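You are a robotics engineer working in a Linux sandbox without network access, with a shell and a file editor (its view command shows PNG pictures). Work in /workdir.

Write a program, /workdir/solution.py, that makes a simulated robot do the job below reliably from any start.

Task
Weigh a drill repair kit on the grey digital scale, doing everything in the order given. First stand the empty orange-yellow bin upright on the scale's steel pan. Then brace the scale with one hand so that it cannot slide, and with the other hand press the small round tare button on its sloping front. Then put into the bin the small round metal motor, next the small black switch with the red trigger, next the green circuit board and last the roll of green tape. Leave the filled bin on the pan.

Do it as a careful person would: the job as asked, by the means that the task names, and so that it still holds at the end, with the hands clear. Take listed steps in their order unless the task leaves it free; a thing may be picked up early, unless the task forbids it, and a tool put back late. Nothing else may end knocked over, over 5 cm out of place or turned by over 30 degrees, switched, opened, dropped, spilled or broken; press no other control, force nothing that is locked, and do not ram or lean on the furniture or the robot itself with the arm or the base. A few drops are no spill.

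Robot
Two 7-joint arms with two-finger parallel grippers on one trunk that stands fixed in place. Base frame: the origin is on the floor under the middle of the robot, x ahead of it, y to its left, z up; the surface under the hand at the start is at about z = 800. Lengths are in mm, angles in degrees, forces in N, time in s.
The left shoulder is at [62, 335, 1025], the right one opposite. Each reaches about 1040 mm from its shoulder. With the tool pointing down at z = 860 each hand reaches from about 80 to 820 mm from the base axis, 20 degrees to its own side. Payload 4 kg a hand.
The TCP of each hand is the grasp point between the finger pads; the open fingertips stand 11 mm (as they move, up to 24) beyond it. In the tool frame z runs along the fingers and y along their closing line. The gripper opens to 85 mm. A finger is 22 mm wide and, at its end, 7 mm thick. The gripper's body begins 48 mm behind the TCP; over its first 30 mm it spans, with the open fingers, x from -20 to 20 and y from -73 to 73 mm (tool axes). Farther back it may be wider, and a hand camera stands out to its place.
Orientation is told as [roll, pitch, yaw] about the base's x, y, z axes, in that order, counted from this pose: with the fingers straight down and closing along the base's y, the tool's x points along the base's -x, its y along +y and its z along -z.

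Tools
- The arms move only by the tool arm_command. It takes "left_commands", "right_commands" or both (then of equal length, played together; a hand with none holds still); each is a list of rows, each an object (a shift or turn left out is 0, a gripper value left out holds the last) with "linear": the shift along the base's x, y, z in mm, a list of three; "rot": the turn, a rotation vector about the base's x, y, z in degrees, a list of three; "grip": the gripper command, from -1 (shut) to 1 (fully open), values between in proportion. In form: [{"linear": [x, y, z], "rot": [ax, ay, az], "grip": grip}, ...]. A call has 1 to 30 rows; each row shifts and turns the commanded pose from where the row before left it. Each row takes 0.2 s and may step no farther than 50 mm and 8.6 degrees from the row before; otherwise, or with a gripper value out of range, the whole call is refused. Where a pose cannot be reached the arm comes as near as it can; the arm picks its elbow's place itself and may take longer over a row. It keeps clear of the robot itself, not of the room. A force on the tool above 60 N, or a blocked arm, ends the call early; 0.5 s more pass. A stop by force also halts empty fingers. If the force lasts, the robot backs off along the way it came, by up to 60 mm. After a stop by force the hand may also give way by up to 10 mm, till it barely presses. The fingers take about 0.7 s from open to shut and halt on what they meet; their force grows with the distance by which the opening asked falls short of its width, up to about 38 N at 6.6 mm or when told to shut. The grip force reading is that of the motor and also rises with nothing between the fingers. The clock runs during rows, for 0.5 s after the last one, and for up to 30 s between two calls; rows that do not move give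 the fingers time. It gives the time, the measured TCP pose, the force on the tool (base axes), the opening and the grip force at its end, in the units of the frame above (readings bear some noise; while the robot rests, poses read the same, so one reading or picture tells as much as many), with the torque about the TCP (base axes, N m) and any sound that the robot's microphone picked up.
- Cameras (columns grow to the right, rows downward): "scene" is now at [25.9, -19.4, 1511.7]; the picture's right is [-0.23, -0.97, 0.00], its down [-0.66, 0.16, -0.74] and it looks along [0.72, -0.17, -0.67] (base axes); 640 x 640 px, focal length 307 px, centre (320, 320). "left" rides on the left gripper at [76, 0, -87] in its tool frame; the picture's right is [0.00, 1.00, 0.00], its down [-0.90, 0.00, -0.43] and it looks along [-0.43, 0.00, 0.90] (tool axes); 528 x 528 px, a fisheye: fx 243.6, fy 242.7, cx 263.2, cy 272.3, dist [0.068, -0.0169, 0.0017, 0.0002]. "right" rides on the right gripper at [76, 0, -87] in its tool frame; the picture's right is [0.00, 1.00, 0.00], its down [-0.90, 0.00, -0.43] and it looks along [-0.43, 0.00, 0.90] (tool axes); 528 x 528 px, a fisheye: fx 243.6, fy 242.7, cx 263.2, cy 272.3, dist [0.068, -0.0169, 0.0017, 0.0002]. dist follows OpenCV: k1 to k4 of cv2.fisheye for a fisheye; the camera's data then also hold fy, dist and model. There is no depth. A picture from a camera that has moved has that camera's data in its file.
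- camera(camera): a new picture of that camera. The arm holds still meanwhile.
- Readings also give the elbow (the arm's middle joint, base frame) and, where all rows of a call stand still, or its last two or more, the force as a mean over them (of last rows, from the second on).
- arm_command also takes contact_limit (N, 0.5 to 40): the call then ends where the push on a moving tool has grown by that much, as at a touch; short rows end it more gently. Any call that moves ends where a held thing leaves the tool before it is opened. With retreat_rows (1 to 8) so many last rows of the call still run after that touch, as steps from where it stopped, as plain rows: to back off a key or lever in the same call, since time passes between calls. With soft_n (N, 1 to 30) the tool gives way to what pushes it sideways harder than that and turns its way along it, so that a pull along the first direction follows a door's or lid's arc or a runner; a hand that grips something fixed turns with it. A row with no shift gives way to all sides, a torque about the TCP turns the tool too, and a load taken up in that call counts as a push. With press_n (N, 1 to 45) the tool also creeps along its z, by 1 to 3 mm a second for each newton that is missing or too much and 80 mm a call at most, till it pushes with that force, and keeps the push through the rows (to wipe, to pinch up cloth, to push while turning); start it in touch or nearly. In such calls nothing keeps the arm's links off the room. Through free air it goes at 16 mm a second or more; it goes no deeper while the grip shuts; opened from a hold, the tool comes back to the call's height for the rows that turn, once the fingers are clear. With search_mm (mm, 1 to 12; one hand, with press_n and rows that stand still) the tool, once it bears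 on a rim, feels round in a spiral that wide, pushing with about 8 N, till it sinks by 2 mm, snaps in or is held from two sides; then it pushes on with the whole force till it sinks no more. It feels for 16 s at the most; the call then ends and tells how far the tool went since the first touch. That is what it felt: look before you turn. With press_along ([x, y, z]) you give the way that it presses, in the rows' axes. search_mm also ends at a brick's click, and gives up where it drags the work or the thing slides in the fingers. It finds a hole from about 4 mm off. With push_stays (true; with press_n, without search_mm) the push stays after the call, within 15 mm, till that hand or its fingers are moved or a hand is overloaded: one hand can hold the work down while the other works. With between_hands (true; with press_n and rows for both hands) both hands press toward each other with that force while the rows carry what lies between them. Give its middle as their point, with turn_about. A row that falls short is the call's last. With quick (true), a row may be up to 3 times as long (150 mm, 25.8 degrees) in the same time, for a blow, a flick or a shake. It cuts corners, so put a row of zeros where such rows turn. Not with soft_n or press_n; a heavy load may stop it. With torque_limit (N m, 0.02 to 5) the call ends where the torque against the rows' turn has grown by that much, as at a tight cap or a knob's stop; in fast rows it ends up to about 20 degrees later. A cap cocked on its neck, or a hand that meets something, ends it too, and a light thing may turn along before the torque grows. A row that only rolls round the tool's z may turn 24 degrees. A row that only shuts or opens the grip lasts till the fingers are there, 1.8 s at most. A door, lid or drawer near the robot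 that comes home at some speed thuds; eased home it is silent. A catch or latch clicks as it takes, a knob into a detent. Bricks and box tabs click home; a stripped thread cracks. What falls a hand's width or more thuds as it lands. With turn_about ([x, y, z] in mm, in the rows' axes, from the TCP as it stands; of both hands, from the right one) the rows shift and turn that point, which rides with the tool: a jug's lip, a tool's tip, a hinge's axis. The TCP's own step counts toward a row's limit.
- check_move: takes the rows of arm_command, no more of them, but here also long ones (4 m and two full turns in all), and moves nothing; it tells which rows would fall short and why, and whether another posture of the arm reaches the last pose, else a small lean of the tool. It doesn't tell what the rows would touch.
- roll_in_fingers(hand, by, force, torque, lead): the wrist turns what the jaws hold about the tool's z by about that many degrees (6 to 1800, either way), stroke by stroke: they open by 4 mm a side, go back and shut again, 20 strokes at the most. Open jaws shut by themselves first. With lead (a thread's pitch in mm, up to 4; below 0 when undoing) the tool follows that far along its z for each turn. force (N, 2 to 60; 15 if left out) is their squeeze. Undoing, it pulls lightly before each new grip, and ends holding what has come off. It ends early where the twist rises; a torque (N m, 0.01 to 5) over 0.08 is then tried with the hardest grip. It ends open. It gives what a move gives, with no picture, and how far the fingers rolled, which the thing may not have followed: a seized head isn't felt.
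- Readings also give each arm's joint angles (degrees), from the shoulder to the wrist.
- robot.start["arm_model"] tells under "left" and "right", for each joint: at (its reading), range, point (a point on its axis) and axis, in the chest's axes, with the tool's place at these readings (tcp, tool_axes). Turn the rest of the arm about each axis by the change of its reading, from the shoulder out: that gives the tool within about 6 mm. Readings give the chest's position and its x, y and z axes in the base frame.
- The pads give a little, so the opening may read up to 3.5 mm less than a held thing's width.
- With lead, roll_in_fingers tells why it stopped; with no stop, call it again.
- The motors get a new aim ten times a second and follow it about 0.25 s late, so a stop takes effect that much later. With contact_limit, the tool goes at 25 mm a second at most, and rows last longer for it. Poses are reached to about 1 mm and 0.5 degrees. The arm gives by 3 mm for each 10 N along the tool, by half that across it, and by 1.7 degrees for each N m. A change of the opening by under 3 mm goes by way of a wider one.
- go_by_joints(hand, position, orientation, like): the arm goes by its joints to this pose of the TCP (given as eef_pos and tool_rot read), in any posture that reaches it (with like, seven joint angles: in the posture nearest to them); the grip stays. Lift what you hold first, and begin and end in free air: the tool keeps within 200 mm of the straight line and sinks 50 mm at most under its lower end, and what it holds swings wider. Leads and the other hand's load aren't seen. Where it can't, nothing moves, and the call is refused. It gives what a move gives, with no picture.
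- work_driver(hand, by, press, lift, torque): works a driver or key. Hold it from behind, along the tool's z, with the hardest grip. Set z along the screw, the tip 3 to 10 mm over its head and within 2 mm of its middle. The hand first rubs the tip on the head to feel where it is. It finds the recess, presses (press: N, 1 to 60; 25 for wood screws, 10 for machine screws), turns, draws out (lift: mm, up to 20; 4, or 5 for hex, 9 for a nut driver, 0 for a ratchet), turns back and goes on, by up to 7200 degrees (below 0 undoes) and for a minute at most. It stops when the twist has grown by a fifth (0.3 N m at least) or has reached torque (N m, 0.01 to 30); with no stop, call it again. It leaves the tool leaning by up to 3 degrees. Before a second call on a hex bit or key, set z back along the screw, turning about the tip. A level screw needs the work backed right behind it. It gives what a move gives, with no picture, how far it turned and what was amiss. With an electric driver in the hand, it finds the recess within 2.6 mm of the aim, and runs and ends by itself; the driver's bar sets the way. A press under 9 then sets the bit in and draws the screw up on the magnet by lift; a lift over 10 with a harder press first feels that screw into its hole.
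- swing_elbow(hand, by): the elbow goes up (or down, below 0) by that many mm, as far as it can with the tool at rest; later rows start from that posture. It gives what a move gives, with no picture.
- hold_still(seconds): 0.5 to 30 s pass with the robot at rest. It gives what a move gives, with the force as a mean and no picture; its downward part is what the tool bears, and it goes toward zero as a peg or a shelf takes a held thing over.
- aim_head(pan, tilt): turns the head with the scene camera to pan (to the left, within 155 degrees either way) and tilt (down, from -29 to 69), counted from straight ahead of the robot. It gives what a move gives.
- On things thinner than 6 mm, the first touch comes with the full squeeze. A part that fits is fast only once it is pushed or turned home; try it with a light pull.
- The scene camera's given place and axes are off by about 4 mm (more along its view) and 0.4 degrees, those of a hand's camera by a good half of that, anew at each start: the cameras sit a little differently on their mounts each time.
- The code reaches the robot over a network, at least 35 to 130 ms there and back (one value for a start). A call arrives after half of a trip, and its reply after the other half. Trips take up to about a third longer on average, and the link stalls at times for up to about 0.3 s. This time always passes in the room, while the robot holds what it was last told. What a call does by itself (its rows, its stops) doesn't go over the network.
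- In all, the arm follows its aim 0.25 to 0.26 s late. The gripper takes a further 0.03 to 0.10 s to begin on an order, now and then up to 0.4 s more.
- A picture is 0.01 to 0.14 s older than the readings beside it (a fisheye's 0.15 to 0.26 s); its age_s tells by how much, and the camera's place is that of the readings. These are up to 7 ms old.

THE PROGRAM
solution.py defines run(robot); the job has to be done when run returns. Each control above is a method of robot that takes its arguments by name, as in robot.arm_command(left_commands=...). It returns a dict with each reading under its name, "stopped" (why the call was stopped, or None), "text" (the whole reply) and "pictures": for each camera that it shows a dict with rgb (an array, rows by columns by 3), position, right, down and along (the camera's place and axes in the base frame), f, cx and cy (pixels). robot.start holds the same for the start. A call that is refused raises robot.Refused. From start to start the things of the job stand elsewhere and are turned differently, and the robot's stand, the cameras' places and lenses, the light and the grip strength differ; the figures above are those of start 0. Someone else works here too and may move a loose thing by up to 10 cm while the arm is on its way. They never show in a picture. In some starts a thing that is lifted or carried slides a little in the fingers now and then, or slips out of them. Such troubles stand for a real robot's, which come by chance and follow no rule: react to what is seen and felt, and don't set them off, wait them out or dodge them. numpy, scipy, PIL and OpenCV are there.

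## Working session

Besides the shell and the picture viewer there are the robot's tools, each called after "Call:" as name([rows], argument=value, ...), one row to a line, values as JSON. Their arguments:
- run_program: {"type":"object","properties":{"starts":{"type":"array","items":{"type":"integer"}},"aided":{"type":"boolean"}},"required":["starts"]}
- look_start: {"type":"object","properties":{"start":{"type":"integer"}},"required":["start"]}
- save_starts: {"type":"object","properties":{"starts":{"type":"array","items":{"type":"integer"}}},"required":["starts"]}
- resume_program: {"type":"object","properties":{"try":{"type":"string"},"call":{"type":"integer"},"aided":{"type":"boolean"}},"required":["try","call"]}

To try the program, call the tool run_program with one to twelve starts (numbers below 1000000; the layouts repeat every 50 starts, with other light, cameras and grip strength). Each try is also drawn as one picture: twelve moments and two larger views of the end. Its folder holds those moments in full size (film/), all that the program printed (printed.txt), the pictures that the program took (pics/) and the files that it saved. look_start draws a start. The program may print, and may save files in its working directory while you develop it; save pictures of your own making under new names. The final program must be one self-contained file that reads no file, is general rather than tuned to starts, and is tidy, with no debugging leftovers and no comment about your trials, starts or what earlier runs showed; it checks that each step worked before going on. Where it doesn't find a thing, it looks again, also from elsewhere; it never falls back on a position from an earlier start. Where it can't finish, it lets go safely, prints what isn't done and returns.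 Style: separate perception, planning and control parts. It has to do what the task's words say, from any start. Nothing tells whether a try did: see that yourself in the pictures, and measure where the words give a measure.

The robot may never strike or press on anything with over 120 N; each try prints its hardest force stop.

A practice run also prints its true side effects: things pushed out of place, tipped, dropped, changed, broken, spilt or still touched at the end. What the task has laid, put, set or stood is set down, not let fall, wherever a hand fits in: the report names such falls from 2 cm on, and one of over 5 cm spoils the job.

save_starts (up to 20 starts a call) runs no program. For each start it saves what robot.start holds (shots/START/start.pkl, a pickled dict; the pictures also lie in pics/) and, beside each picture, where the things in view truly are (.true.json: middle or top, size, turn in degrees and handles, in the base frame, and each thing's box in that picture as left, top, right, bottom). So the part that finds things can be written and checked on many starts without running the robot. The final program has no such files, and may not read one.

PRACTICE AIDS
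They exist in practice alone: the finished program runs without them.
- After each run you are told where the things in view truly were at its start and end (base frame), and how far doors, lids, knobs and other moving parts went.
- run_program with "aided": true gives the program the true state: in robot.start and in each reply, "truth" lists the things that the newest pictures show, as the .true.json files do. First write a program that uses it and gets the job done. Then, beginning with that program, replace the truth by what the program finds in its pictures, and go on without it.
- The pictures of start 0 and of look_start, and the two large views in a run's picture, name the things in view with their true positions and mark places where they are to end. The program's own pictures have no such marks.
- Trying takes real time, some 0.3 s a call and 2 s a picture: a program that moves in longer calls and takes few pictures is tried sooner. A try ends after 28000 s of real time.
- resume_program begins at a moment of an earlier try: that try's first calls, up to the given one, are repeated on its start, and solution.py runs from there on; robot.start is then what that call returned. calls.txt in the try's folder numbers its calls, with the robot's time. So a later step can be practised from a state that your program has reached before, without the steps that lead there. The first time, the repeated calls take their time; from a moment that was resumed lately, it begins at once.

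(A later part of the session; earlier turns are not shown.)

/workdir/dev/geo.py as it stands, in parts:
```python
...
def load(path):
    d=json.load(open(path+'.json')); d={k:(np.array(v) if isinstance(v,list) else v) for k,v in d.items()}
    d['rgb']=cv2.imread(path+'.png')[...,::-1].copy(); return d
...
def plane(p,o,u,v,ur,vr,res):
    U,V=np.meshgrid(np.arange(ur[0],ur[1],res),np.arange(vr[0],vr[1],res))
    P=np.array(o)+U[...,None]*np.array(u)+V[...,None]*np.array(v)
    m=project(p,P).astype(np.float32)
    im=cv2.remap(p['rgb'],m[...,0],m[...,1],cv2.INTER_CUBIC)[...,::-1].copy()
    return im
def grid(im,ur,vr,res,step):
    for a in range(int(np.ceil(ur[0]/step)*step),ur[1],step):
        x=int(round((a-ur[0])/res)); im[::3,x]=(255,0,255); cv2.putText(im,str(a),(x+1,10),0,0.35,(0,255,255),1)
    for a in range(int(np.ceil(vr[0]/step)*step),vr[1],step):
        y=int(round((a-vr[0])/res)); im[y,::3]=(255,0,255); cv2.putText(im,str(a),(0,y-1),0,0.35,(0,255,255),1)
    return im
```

Call:
run_program(starts=[0], aided=true)

```text
start 0: the program ran to its end; ended at 98 s after 57 calls; force stops 0; side effects: none; picture: runs/006_start0/film.png
truly, at the start (base frame, mm): parts bin middle [396.0, -364.0, 825.0], turned -12.0 degrees; counting scale pan top [712.0, -36.0, 905.0], turned -97.0 degrees; counting scale middle [692.0, -33.0, 1010.0], turned -97.0 degrees; counting scale tare button middle [542.0, -74.0, 864.0], slid to -0.0 (shut 0.0, open 2.0); drill motor middle [336.0, -3.0, 828.0], turned 72.0 degrees; trigger switch middle [459.0, 219.0, 809.0], turned 153.0 degrees; controller board middle [311.0, -214.0, 809.0], turned 5.0 degrees; insulating tape middle [415.0, -97.0, 809.0], turned 81.0 degrees; motor pinion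 middle [336.0, -3.0, 872.0], slid to 0.0 (shut 0.0, open 6.0); switch trigger middle [428.0, 231.0, 809.0], slid to -0.0 (shut 0.0, open 7.0)
truly, at the end (base frame, mm): parts bin middle [396.0, -364.0, 825.0], turned -12.0 degrees; counting scale pan top [712.0, -36.0, 905.0], turned -97.0 degrees; counting scale middle [692.0, -33.0, 1010.0], turned -97.0 degrees; counting scale tare button middle [542.0, -74.0, 864.0], slid to -0.0 (shut 0.0, open 2.0); drill motor middle [336.0, -3.0, 828.0], turned 73.0 degrees; trigger switch middle [542.0, 216.0, 809.0], turned 169.0 degrees; controller board middle [310.0, -214.0, 809.0], turned 5.0 degrees; insulating tape middle [416.0, -96.0, 809.0], turned 80.0 degrees; motor pinion middle [336.0, -3.0, 872.0], slid to 0.0 (shut 0.0, open 6.0); crib counter first drawer middle [438.0, -100.0, 696.0], slid to 0.0 (shut 0.0, open 320.0); switch trigger middle [509.0, 219.0, 809.0], slid to -0.0 (shut 0.0, open 7.0)
truly, parts that move: counting scale tare button slides from 0 (shut) to 2 (open) mm: -0 at the start, -0 to -0 on the way, -0 at the end; motor pinion slides from 0 (shut) to 6 (open) mm: 0 at the start, 0 to 0 on the way, 0 at the end; switch trigger slides from 0 (shut) to 7 (open) mm: -0 at the start, -0 to -0 on the way, -0 at the end; crib counter first drawer slides from 0 (shut) to 320 (open) mm: 0 at the start, 0 to 0 on the way, 0 at the end
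q [13.4, 14.3, -23.1, 114.2, 8.8, 38.1, -6.0] stop None []
move right t 85.6 [410.5, -101.4, 824.5] [0.1, 15.0, -145.1] F [-0.1, 0.2, -0.7] T [-0.03, -0.03, 0.01] op 82.9 0.0 q [24.2, 27.5, -11.1, 124.7, 20.3, 14.0, -17.6] stop None []
grip right t 87.3 [410.4, -101.5, 824.5] [0.2, 15.1, -145.0] F [-0.5, -0.9, -0.8] T [-0.03, -0.03, -0.01] op 60.1 37.5 q [24.4, 27.5, -10.9, 124.7, 20.4, 14.0, -17.6] stop None []
move right t 88.5 [410.9, -99.8, 855.7] [0.2, 15.1, -145.1] F [0.8, -0.5, 1.1] T [-0.02, 0.02, 0.02] op 60.1 37.5 q [21.0, 23.6, -15.3, 122.5, 17.7, 20.4, -15.2] stop None []
hold right t 91.1 [410.8, -99.7, 855.3] [0.2, 15.0, -145.0] F [-1.0, 0.1, 0.0] T [-0.02, -0.02, -0.01] op 60.1 37.8 q [21.1, 23.6, -15.2, 122.5, 17.7, 20.4, -15.2] stop None []
[{'name': 'parts bin', 'centre': [396.0, -364.0, 825.0], 'yaw': -12.0, 'tilt': 0}, {'name': 'counting scale pan', 'yaw': -97.0}, {'name': 'counting scale', 'centre': [692.0, -33.0, 1010.0], 'yaw': -97.0, 'tilt': 0}, {'name': 'counting scale tare button', 'centre': [542.0, -74.0, 864.0], 'now': -0.0}, {'name': 'drill motor', 'centre': [336.0, -3.0, 828.0], 'yaw': 73.0, 'tilt': 0}, {'name': 'trigger switch', 'centre': [542.0, 216.0, 809.0], 'yaw': 169.0, 'tilt': 0}, {'name': 'controller board', 'centre': [310.0, -214.0, 809.0], 'yaw': 5.0, 'tilt': 0}, {'name': 'insulating tape', 'centre': [416.0, -96.0, 840.0], 'yaw': 80.0, 'tilt': 0}, {'name': 'motor pinion', 'centre': [336.0, -3.0, 872.0], 'now': 0.0}, {'name': 'crib counter first drawer', 'centre': [438.0, -100.0, 696.0], 'now': 0.0}, {'name': 'switch trigger', 'centre': [509.0, 219.0, 809.0], 'now': -0.0}]
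move right t 94.3 [410.6, -99.2, 824.5] [0.2, 15.1, -145.0] F [-1.0, -0.4, 0.5] T [-0.01, -0.02, 0.01] op 60.1 37.9 q [24.8, 27.6, -10.7, 124.5, 20.2, 14.1, -17.8] stop stopped in row 13 (right hand): the force on the tool changed by as much as was asked; the commanded pose now lies on the row's line, as far along as the tool got []
hold right t 95.9 [410.7, -99.3, 824.5] [0.2, 15.1, -145.0] F [-0.7, 1.1, 0.1] T [-0.02, -0.04, 0.02] op 60.1 37.9 q [24.8, 27.6, -10.8, 124.5, 20.2, 14.1, -17.7] stop None []
grip right t 96.8 [410.7, -99.3, 824.5] [0.2, 15.1, -145.0] F [-1.1, -0.4, -0.3] T [0.01, 0.01, 0.0] op 70.1 0.1 q [24.8, 27.6, -10.8, 124.5, 20.2, 14.1, -17.7] stop None []
move right t 98.2 [410.3, -100.4, 975.6] [-0.3, 15.3, -145.2] F [-0.4, -0.9, 0.8] T [-0.04, -0.02, 0.03] op 70.1 0.1 q [11.9, 11.1, -24.1, 111.5, 6.2, 43.2, -4.1] stop None []
```

```bash
cd /workdir/runs/006_start0; sed -e 's/ q \[[^]]*\]//' printed.txt | grep -v "^\[" | cut -c1-150 | head -50; grep -o "{'name': '\(drill motor\|trigger switch\|controller board\)[^}]*}" printed.txt; ls pics/*.png | tr '\n' ' '
cd /workdir/dev; python3 - <<'E'
from geo import *
import glob
D='/workdir/runs/006_start0/pics/'
fs=[f[:-4] for f in sorted(glob.glob(D+'*.png'))][3:]
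ims=[]
for n in fs[:3]:
    ims.append(grid(plane(load(n),[430,-200,1000],[1,0,0],[0,0,-1],(-110,110),(-260,40),0.4),(-110,110),(-260,40),0.4,20))
a=np.hstack(ims)
b=np.hstack([cv2.resize(cv2.imread(n+'.png')[190:440,140:390],(412,412)) for n in fs[3::2]])
cv2.imwrite('m0.png',np.vstack([a[:,:1648],b]))
E
```

```text
joints left t 7.7 [399.7, 330.3, 1100.4] [-0.2, 20.0, 180.0] F [0.8, 0.4, 0.3] T [-0.01, -0.01, 0.01] op 85.0 0.0 stop None []
joints right t 15.1 [399.8, -350.1, 1099.4] [0.0, 19.9, 179.8] F [-0.2, 0.0, 0.3] T [-0.01, 0.01, -0.02] op 85.3 0.1 stop None []
move right t 18.0 [429.6, -199.9, 1000.2] [0.0, 0.1, -90.0] F [0.0, 0.5, 0.1] T [-0.04, -0.04, -0.02] op 50.5 0.0 stop None []
move left t 21.7 [429.0, 10.5, 1019.2] [0.6, 75.1, 90.4] F [-0.3, -0.1, -0.1] T [-0.01, 0.0, 0.02] op 85.0 0.1 stop None []
 right t 21.7 [429.7, -200.1, 1000.3] [0.0, 0.1, -89.9] F [-0.2, -0.2, 0.4] T [-0.03, -0.01, -0.01] op 50.0 0.0 stop None []
grip right t 22.9 [429.7, -200.0, 1000.4] [0.0, 0.1, -89.9] F [0.2, 0.2, -0.3] T [0.0, -0.01, 0.03] op 0.0 27.8 stop None []
grip right t 24.2 [429.7, -200.0, 1000.4] [0.0, 0.1, -89.9] F [0.7, 0.8, 0.8] T [-0.01, -0.01, 0.0] op 49.7 0.0 stop None []
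move right t 27.1 [429.7, -200.2, 1000.6] [-0.1, -0.2, 179.9] F [0.2, -0.7, 0.0] T [0.02, -0.01, -0.01] op 49.7 0.0 stop None []
 right t 27.1 [429.7, -200.2, 1000.6] [-0.1, -0.2, 179.9] F [0.2, -0.7, 0.0] T [0.02, -0.01, -0.01] op 49.7 0.0 stop None []
move left t 30.4 [451.2, 249.2, 1099.4] [0.3, 20.0, 160.0] F [-0.8, -0.6, -0.3] T [0.01, 0.0, -0.03] op 85.0 0.0 stop None []
joints left t 32.4 [399.7, 330.2, 1100.1] [0.2, 20.0, 180.0] F [-0.4, -0.3, -0.7] T [-0.02, 0.02, -0.01] op 85.0 0.0 stop None []
move left t 34.9 [330.7, 2.1, 974.8] [-0.3, 20.1, 130.0] F [0.0, -0.5, -0.4] T [0.0, 0.0, -0.04] op 58.5 0.2 stop None []
move left t 36.6 [332.6, 2.7, 853.7] [0.3, 20.0, 130.2] F [0.5, -0.4, -0.7] T [-0.06, -0.01, 0.05] op 58.5 0.0 stop None []
grip left t 38.3 [332.3, 3.3, 854.5] [0.2, 20.1, 130.1] F [0.7, 0.2, 0.6] T [0.01, -0.01, 0.01] op 37.3 37.4 stop None []
move left t 39.5 [330.8, 2.3, 886.3] [-0.1, 19.6, 130.0] F [0.6, 0.7, -2.8] T [0.0, -0.02, -0.01] op 37.3 37.9 stop None []
hold left t 42.1 [330.8, 2.4, 886.0] [-0.1, 19.7, 129.9] F [0.5, 0.9, -2.0] T [0.01, 0.0, -0.01] op 37.3 37.5 stop None []
move left t 45.3 [331.2, 2.5, 855.0] [0.0, 19.8, 129.9] F [0.5, -1.0, -2.1] T [0.03, -0.05, 0.02] op 37.3 37.3 stop stopped in row 13 (left hand): the
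hold left t 46.9 [331.1, 2.6, 855.2] [0.0, 19.8, 129.9] F [0.1, 0.3, -1.5] T [0.05, 0.04, 0.01] op 37.3 37.7 stop None []
grip left t 47.8 [331.2, 2.5, 855.4] [0.0, 19.9, 129.9] F [-0.4, 0.4, -0.2] T [-0.02, 0.01, 0.0] op 46.5 0.0 stop None []
move left t 49.2 [331.1, 2.5, 1003.6] [-0.2, 20.1, 129.9] F [0.3, 0.0, -0.6] T [0.0, 0.03, 0.0] op 46.5 0.1 stop None []
move left t 51.2 [452.1, 223.3, 946.8] [0.6, 20.0, 153.3] F [0.2, 0.1, 0.6] T [0.01, -0.04, 0.02] op 62.6 0.0 stop None []
move left t 52.9 [452.5, 222.3, 828.3] [-0.4, 20.1, 152.9] F [-0.8, -0.3, -0.1] T [0.01, -0.01, 0.02] op 62.6 0.1 stop None []
grip left t 54.4 [452.5, 222.1, 828.7] [-0.5, 20.2, 152.9] F [-0.8, -0.1, 0.4] T [0.0, -0.01, -0.02] op 0.0 28.5 stop None []
move left t 55.4 [452.5, 222.0, 857.9] [0.1, 19.8, 153.1] F [0.5, 0.0, 0.0] T [0.04, -0.04, -0.04] op 0.0 29.3 stop None []
hold left t 58.0 [451.5, 222.1, 858.0] [0.1, 19.8, 153.1] F [-1.0, 0.8, -0.1] T [-0.02, 0.01, 0.01] op 0.0 28.8 stop None []
move left t 61.2 [453.6, 222.5, 826.1] [0.1, 19.8, 153.1] F [-0.2, -0.4, 0.5] T [-0.01, -0.01, -0.03] op 0.0 28.6 stop stopped in row 13 (left hand): 
hold left t 62.8 [453.6, 222.5, 826.1] [0.1, 19.8, 153.1] F [0.1, -0.3, 0.0] T [-0.01, 0.0, 0.01] op 0.0 28.8 stop None []
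grip left t 64.0 [453.2, 223.0, 826.5] [0.0, 20.3, 153.0] F [-0.3, 0.0, -0.3] T [0.0, 0.05, -0.02] op 49.9 0.0 stop None []
move left t 65.3 [451.6, 222.3, 976.9] [0.1, 19.9, 152.7] F [-0.6, -0.7, -0.2] T [-0.04, 0.0, -0.01] op 49.9 0.1 stop None []
move left t 66.9 [399.9, 330.4, 1100.2] [0.0, 20.0, -179.8] F [-0.5, 0.4, 0.0] T [0.0, 0.01, 0.0] op 49.9 0.1 stop None []
move right t 68.4 [292.9, -216.8, 945.7] [0.1, -0.1, -174.9] F [-1.1, -0.5, 0.4] T [0.04, -0.01, 0.02] op 65.6 0.1 stop None []
move right t 70.4 [295.9, -214.3, 824.5] [-0.3, 0.1, -174.9] F [0.3, -0.6, -0.4] T [-0.03, -0.01, 0.0] op 65.6 0.0 stop None []
grip right t 72.1 [295.9, -213.8, 827.5] [-0.2, 0.3, -174.9] F [-1.3, 2.4, 9.8] T [-0.01, 0.11, -0.01] op 39.7 37.7 stop None []
move right t 73.1 [293.2, -215.0, 851.6] [0.2, -0.3, -174.9] F [0.0, -0.8, -0.5] T [0.02, 0.0, 0.01] op 39.7 37.3 stop None []
hold right t 75.7 [293.2, -215.0, 851.4] [0.2, -0.3, -174.9] F [0.8, -0.1, -0.7] T [-0.02, 0.0, 0.03] op 39.7 37.5 stop None []
move right t 78.4 [294.4, -215.5, 827.3] [-0.1, 0.2, -174.9] F [-0.7, -0.8, 0.9] T [-0.01, -0.02, -0.01] op 39.7 37.3 stop stopped in row 10 (right ha
hold right t 80.0 [294.6, -215.6, 827.3] [-0.1, 0.2, -175.0] F [-0.1, -0.5, -0.2] T [-0.03, -0.03, -0.02] op 39.7 37.6 stop None []
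grip right t 80.9 [294.6, -215.6, 827.3] [-0.1, 0.2, -175.0] F [0.0, -0.2, -1.3] T [-0.02, 0.0, 0.04] op 53.7 0.1 stop None []
move right t 82.3 [293.2, -215.9, 975.7] [-0.1, -0.2, -175.5] F [1.1, -0.9, 0.0] T [-0.01, 0.04, 0.02] op 53.7 0.0 stop None []
move right t 83.9 [411.6, -98.9, 944.9] [-0.1, 14.8, -144.6] F [0.2, -0.1, 0.4] T [0.03, 0.03, -0.01] op 82.9 0.0 stop None []
move right t 85.6 [410.5, -101.4, 824.5] [0.1, 15.0, -145.1] F [-0.1, 0.2, -0.7] T [-0.03, -0.03, 0.01] op 82.9 0.0 stop None []
grip right t 87.3 [410.4, -101.5, 824.5] [0.2, 15.1, -145.0] F [-0.5, -0.9, -0.8] T [-0.03, -0.03, -0.01] op 60.1 37.5 stop None []
move right t 88.5 [410.9, -99.8, 855.7] [0.2, 15.1, -145.1] F [0.8, -0.5, 1.1] T [-0.02, 0.02, 0.02] op 60.1 37.5 stop None []
hold right t 91.1 [410.8, -99.7, 855.3] [0.2, 15.0, -145.0] F [-1.0, 0.1, 0.0] T [-0.02, -0.02, -0.01] op 60.1 37.8 stop None []
move right t 94.3 [410.6, -99.2, 824.5] [0.2, 15.1, -145.0] F [-1.0, -0.4, 0.5] T [-0.01, -0.02, 0.01] op 60.1 37.9 stop stopped in row 13 (right hand
hold right t 95.9 [410.7, -99.3, 824.5] [0.2, 15.1, -145.0] F [-0.7, 1.1, 0.1] T [-0.02, -0.04, 0.02] op 60.1 37.9 stop None []
grip right t 96.8 [410.7, -99.3, 824.5] [0.2, 15.1, -145.0] F [-1.1, -0.4, -0.3] T [0.01, 0.01, 0.0] op 70.1 0.1 stop None []
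move right t 98.2 [410.3, -100.4, 975.6] [-0.3, 15.3, -145.2] F [-0.4, -0.9, 0.8] T [-0.04, -0.02, 0.03] op 70.1 0.1 stop None []
{'name': 'drill motor', 'centre': [335.0, -3.0, 860.0], 'yaw': 73.0, 'tilt': 1}
{'name': 'trigger switch', 'centre': [459.0, 219.0, 809.0], 'yaw': 153.0, 'tilt': 0}
{'name': 'controller board', 'centre': [311.0, -214.0, 809.0], 'yaw': 5.0, 'tilt': 0}
{'name': 'drill motor', 'centre': [336.0, -3.0, 828.0], 'yaw': 73.0, 'tilt': 0}
{'name': 'trigger switch', 'centre': [542.0, 216.0, 809.0], 'yaw': 169.0, 'tilt': 0}
{'name': 'controller board', 'centre': [311.0, -214.0, 809.0], 'yaw': 5.0, 'tilt': 0}
{'name': 'drill motor', 'centre': [336.0, -3.0, 828.0], 'yaw': 73.0, 'tilt': 0}
{'name': 'trigger switch', 'centre': [542.0, 216.0, 809.0], 'yaw': 169.0, 'tilt': 0}
{'name': 'controller board', 'centre': [308.0, -214.0, 833.0], 'yaw': 5.0, 'tilt': 1}
{'name': 'drill motor', 'centre': [336.0, -3.0, 828.0], 'yaw': 73.0, 'tilt': 0}
{'name': 'trigger switch', 'centre': [542.0, 216.0, 809.0], 'yaw': 169.0, 'tilt': 0}
{'name': 'controller board', 'centre': [310.0, -214.0, 809.0], 'yaw': 5.0, 'tilt': 0}
pics/000_left.png pics/000_right.png pics/000_scene.png pics/008_left.png pics/010_left.png pics/014_left.png pics/022_left.png pics/025_left.png pics/035_left.png pics/039_left.png pics/050_right.png pics/054_right.png pics/064_right.png pics/067_right.png 
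```

View /workdir/dev/m0.png

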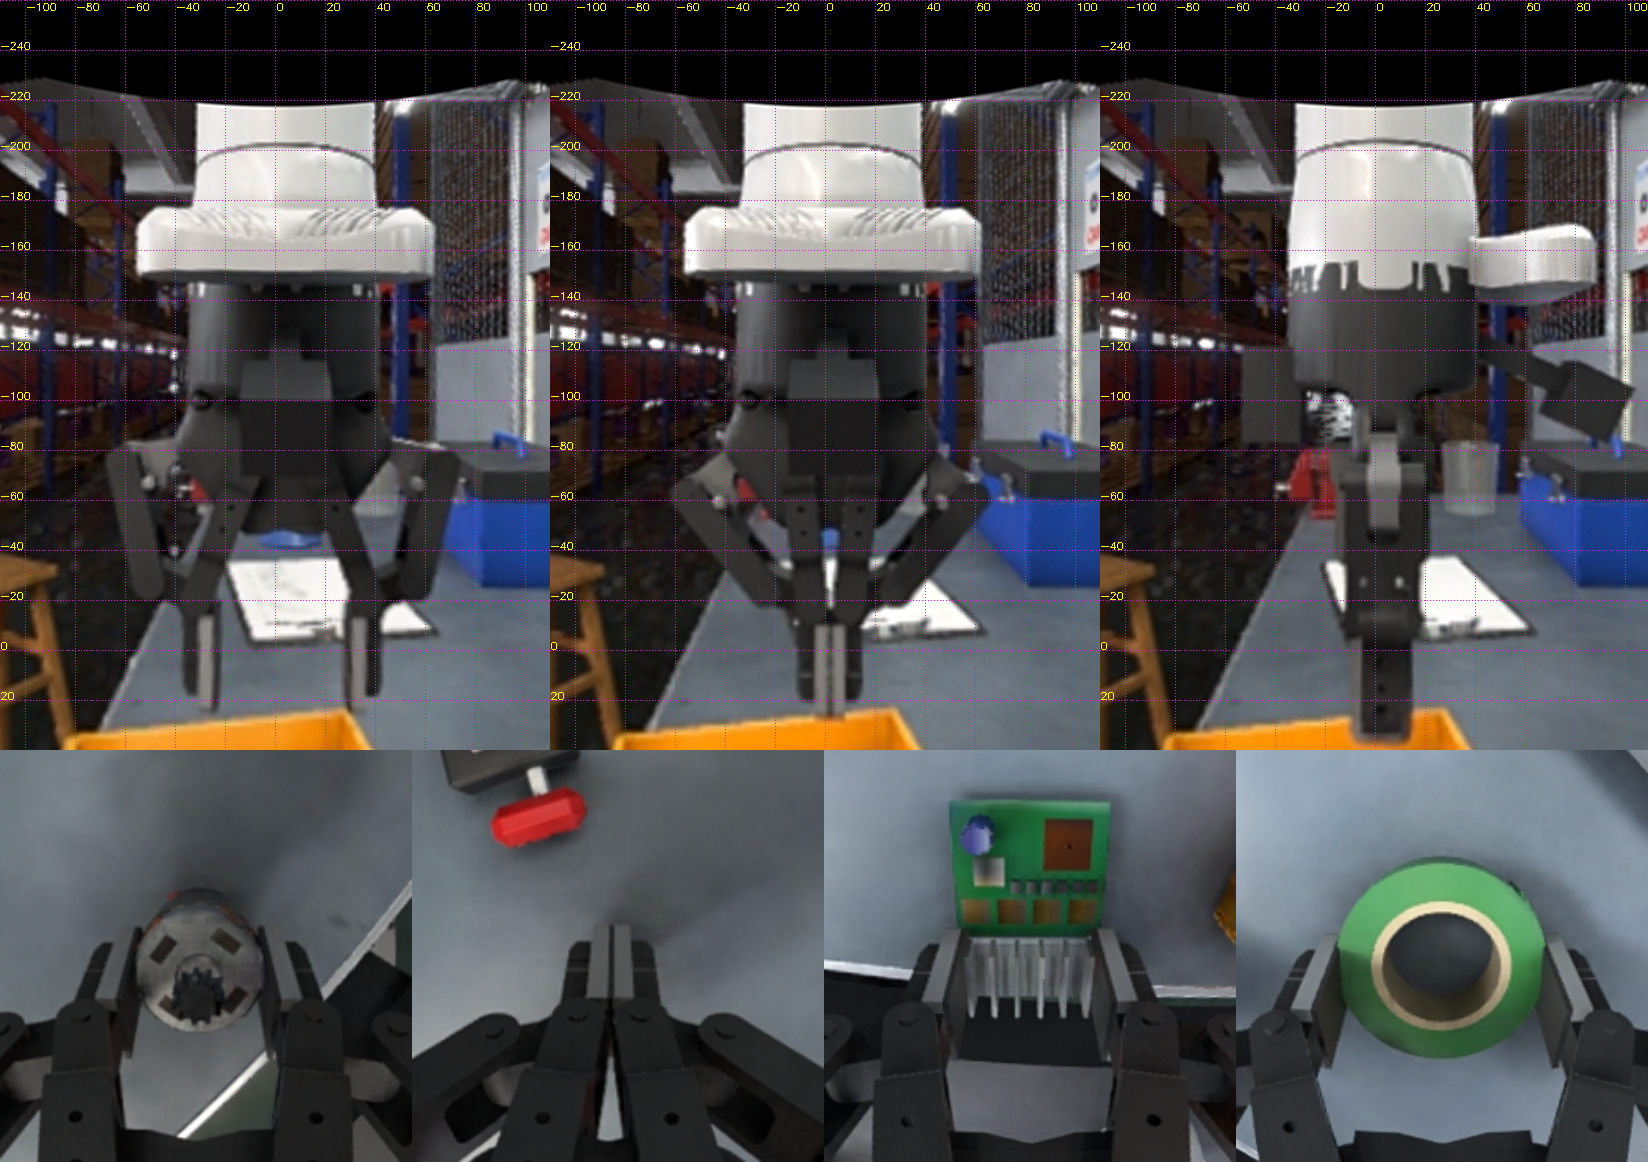

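```bash
cd /workdir/dev; python3 - <<'E'
from geo import *
import json
ims=[]
for s in (0,3,5,14,20,24,26,41,45,46,47,49):
    p=load(f'/workdir/shots/{s}/pics/000_left')
    im=plane(p,[0,0,0],[0,-1,0],[-1,0,0],(-1300,100),(-1200,200),4.0)
    im=grid(im,(-1300,100),(-1200,200),4.0,200); cv2.putText(im,str(s),(300,340),0,0.8,(255,255,255),2); ims.append(im)
cv2.imwrite('m0.png',np.vstack([np.hstack(ims[i:i+4]) for i in (0,4,8)]))
for s in range(50):
    T={}
    for c in ['scene','left','right']:
        for t in json.load(open(f'/workdir/shots/{s}/pics/000_{c}.true.json'))['things']: T.setdefault(t['name'],t)
    for n in T:
        if n.startswith('top left') or n.startswith('crib'): print(s,n[:8],T[n]['centre'],T[n].get('axis'),T[n].get('handles'),'pan',T['counting scale pan']['top'][:2],'bin',T['parts bin']['centre'][:2]) if n.startswith('top') else None
E
```

```text
7 top left [835.0, -305.0, 1048.0] [-1.0, 0.0, 0.0] [[752.0, -305.0, 1063.0]] pan [700.0, 74.0] bin [574.0, -264.0]
9 top left [835.0, -305.0, 1048.0] [-1.0, 0.0, 0.0] [[752.0, -305.0, 1063.0]] pan [743.0, 42.0] bin [315.0, -254.0]
23 top left [835.0, -455.0, 1048.0] [-1.0, 0.0, 0.0] [[752.0, -455.0, 1063.0]] pan [700.0, -49.0] bin [472.0, -466.0]
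```

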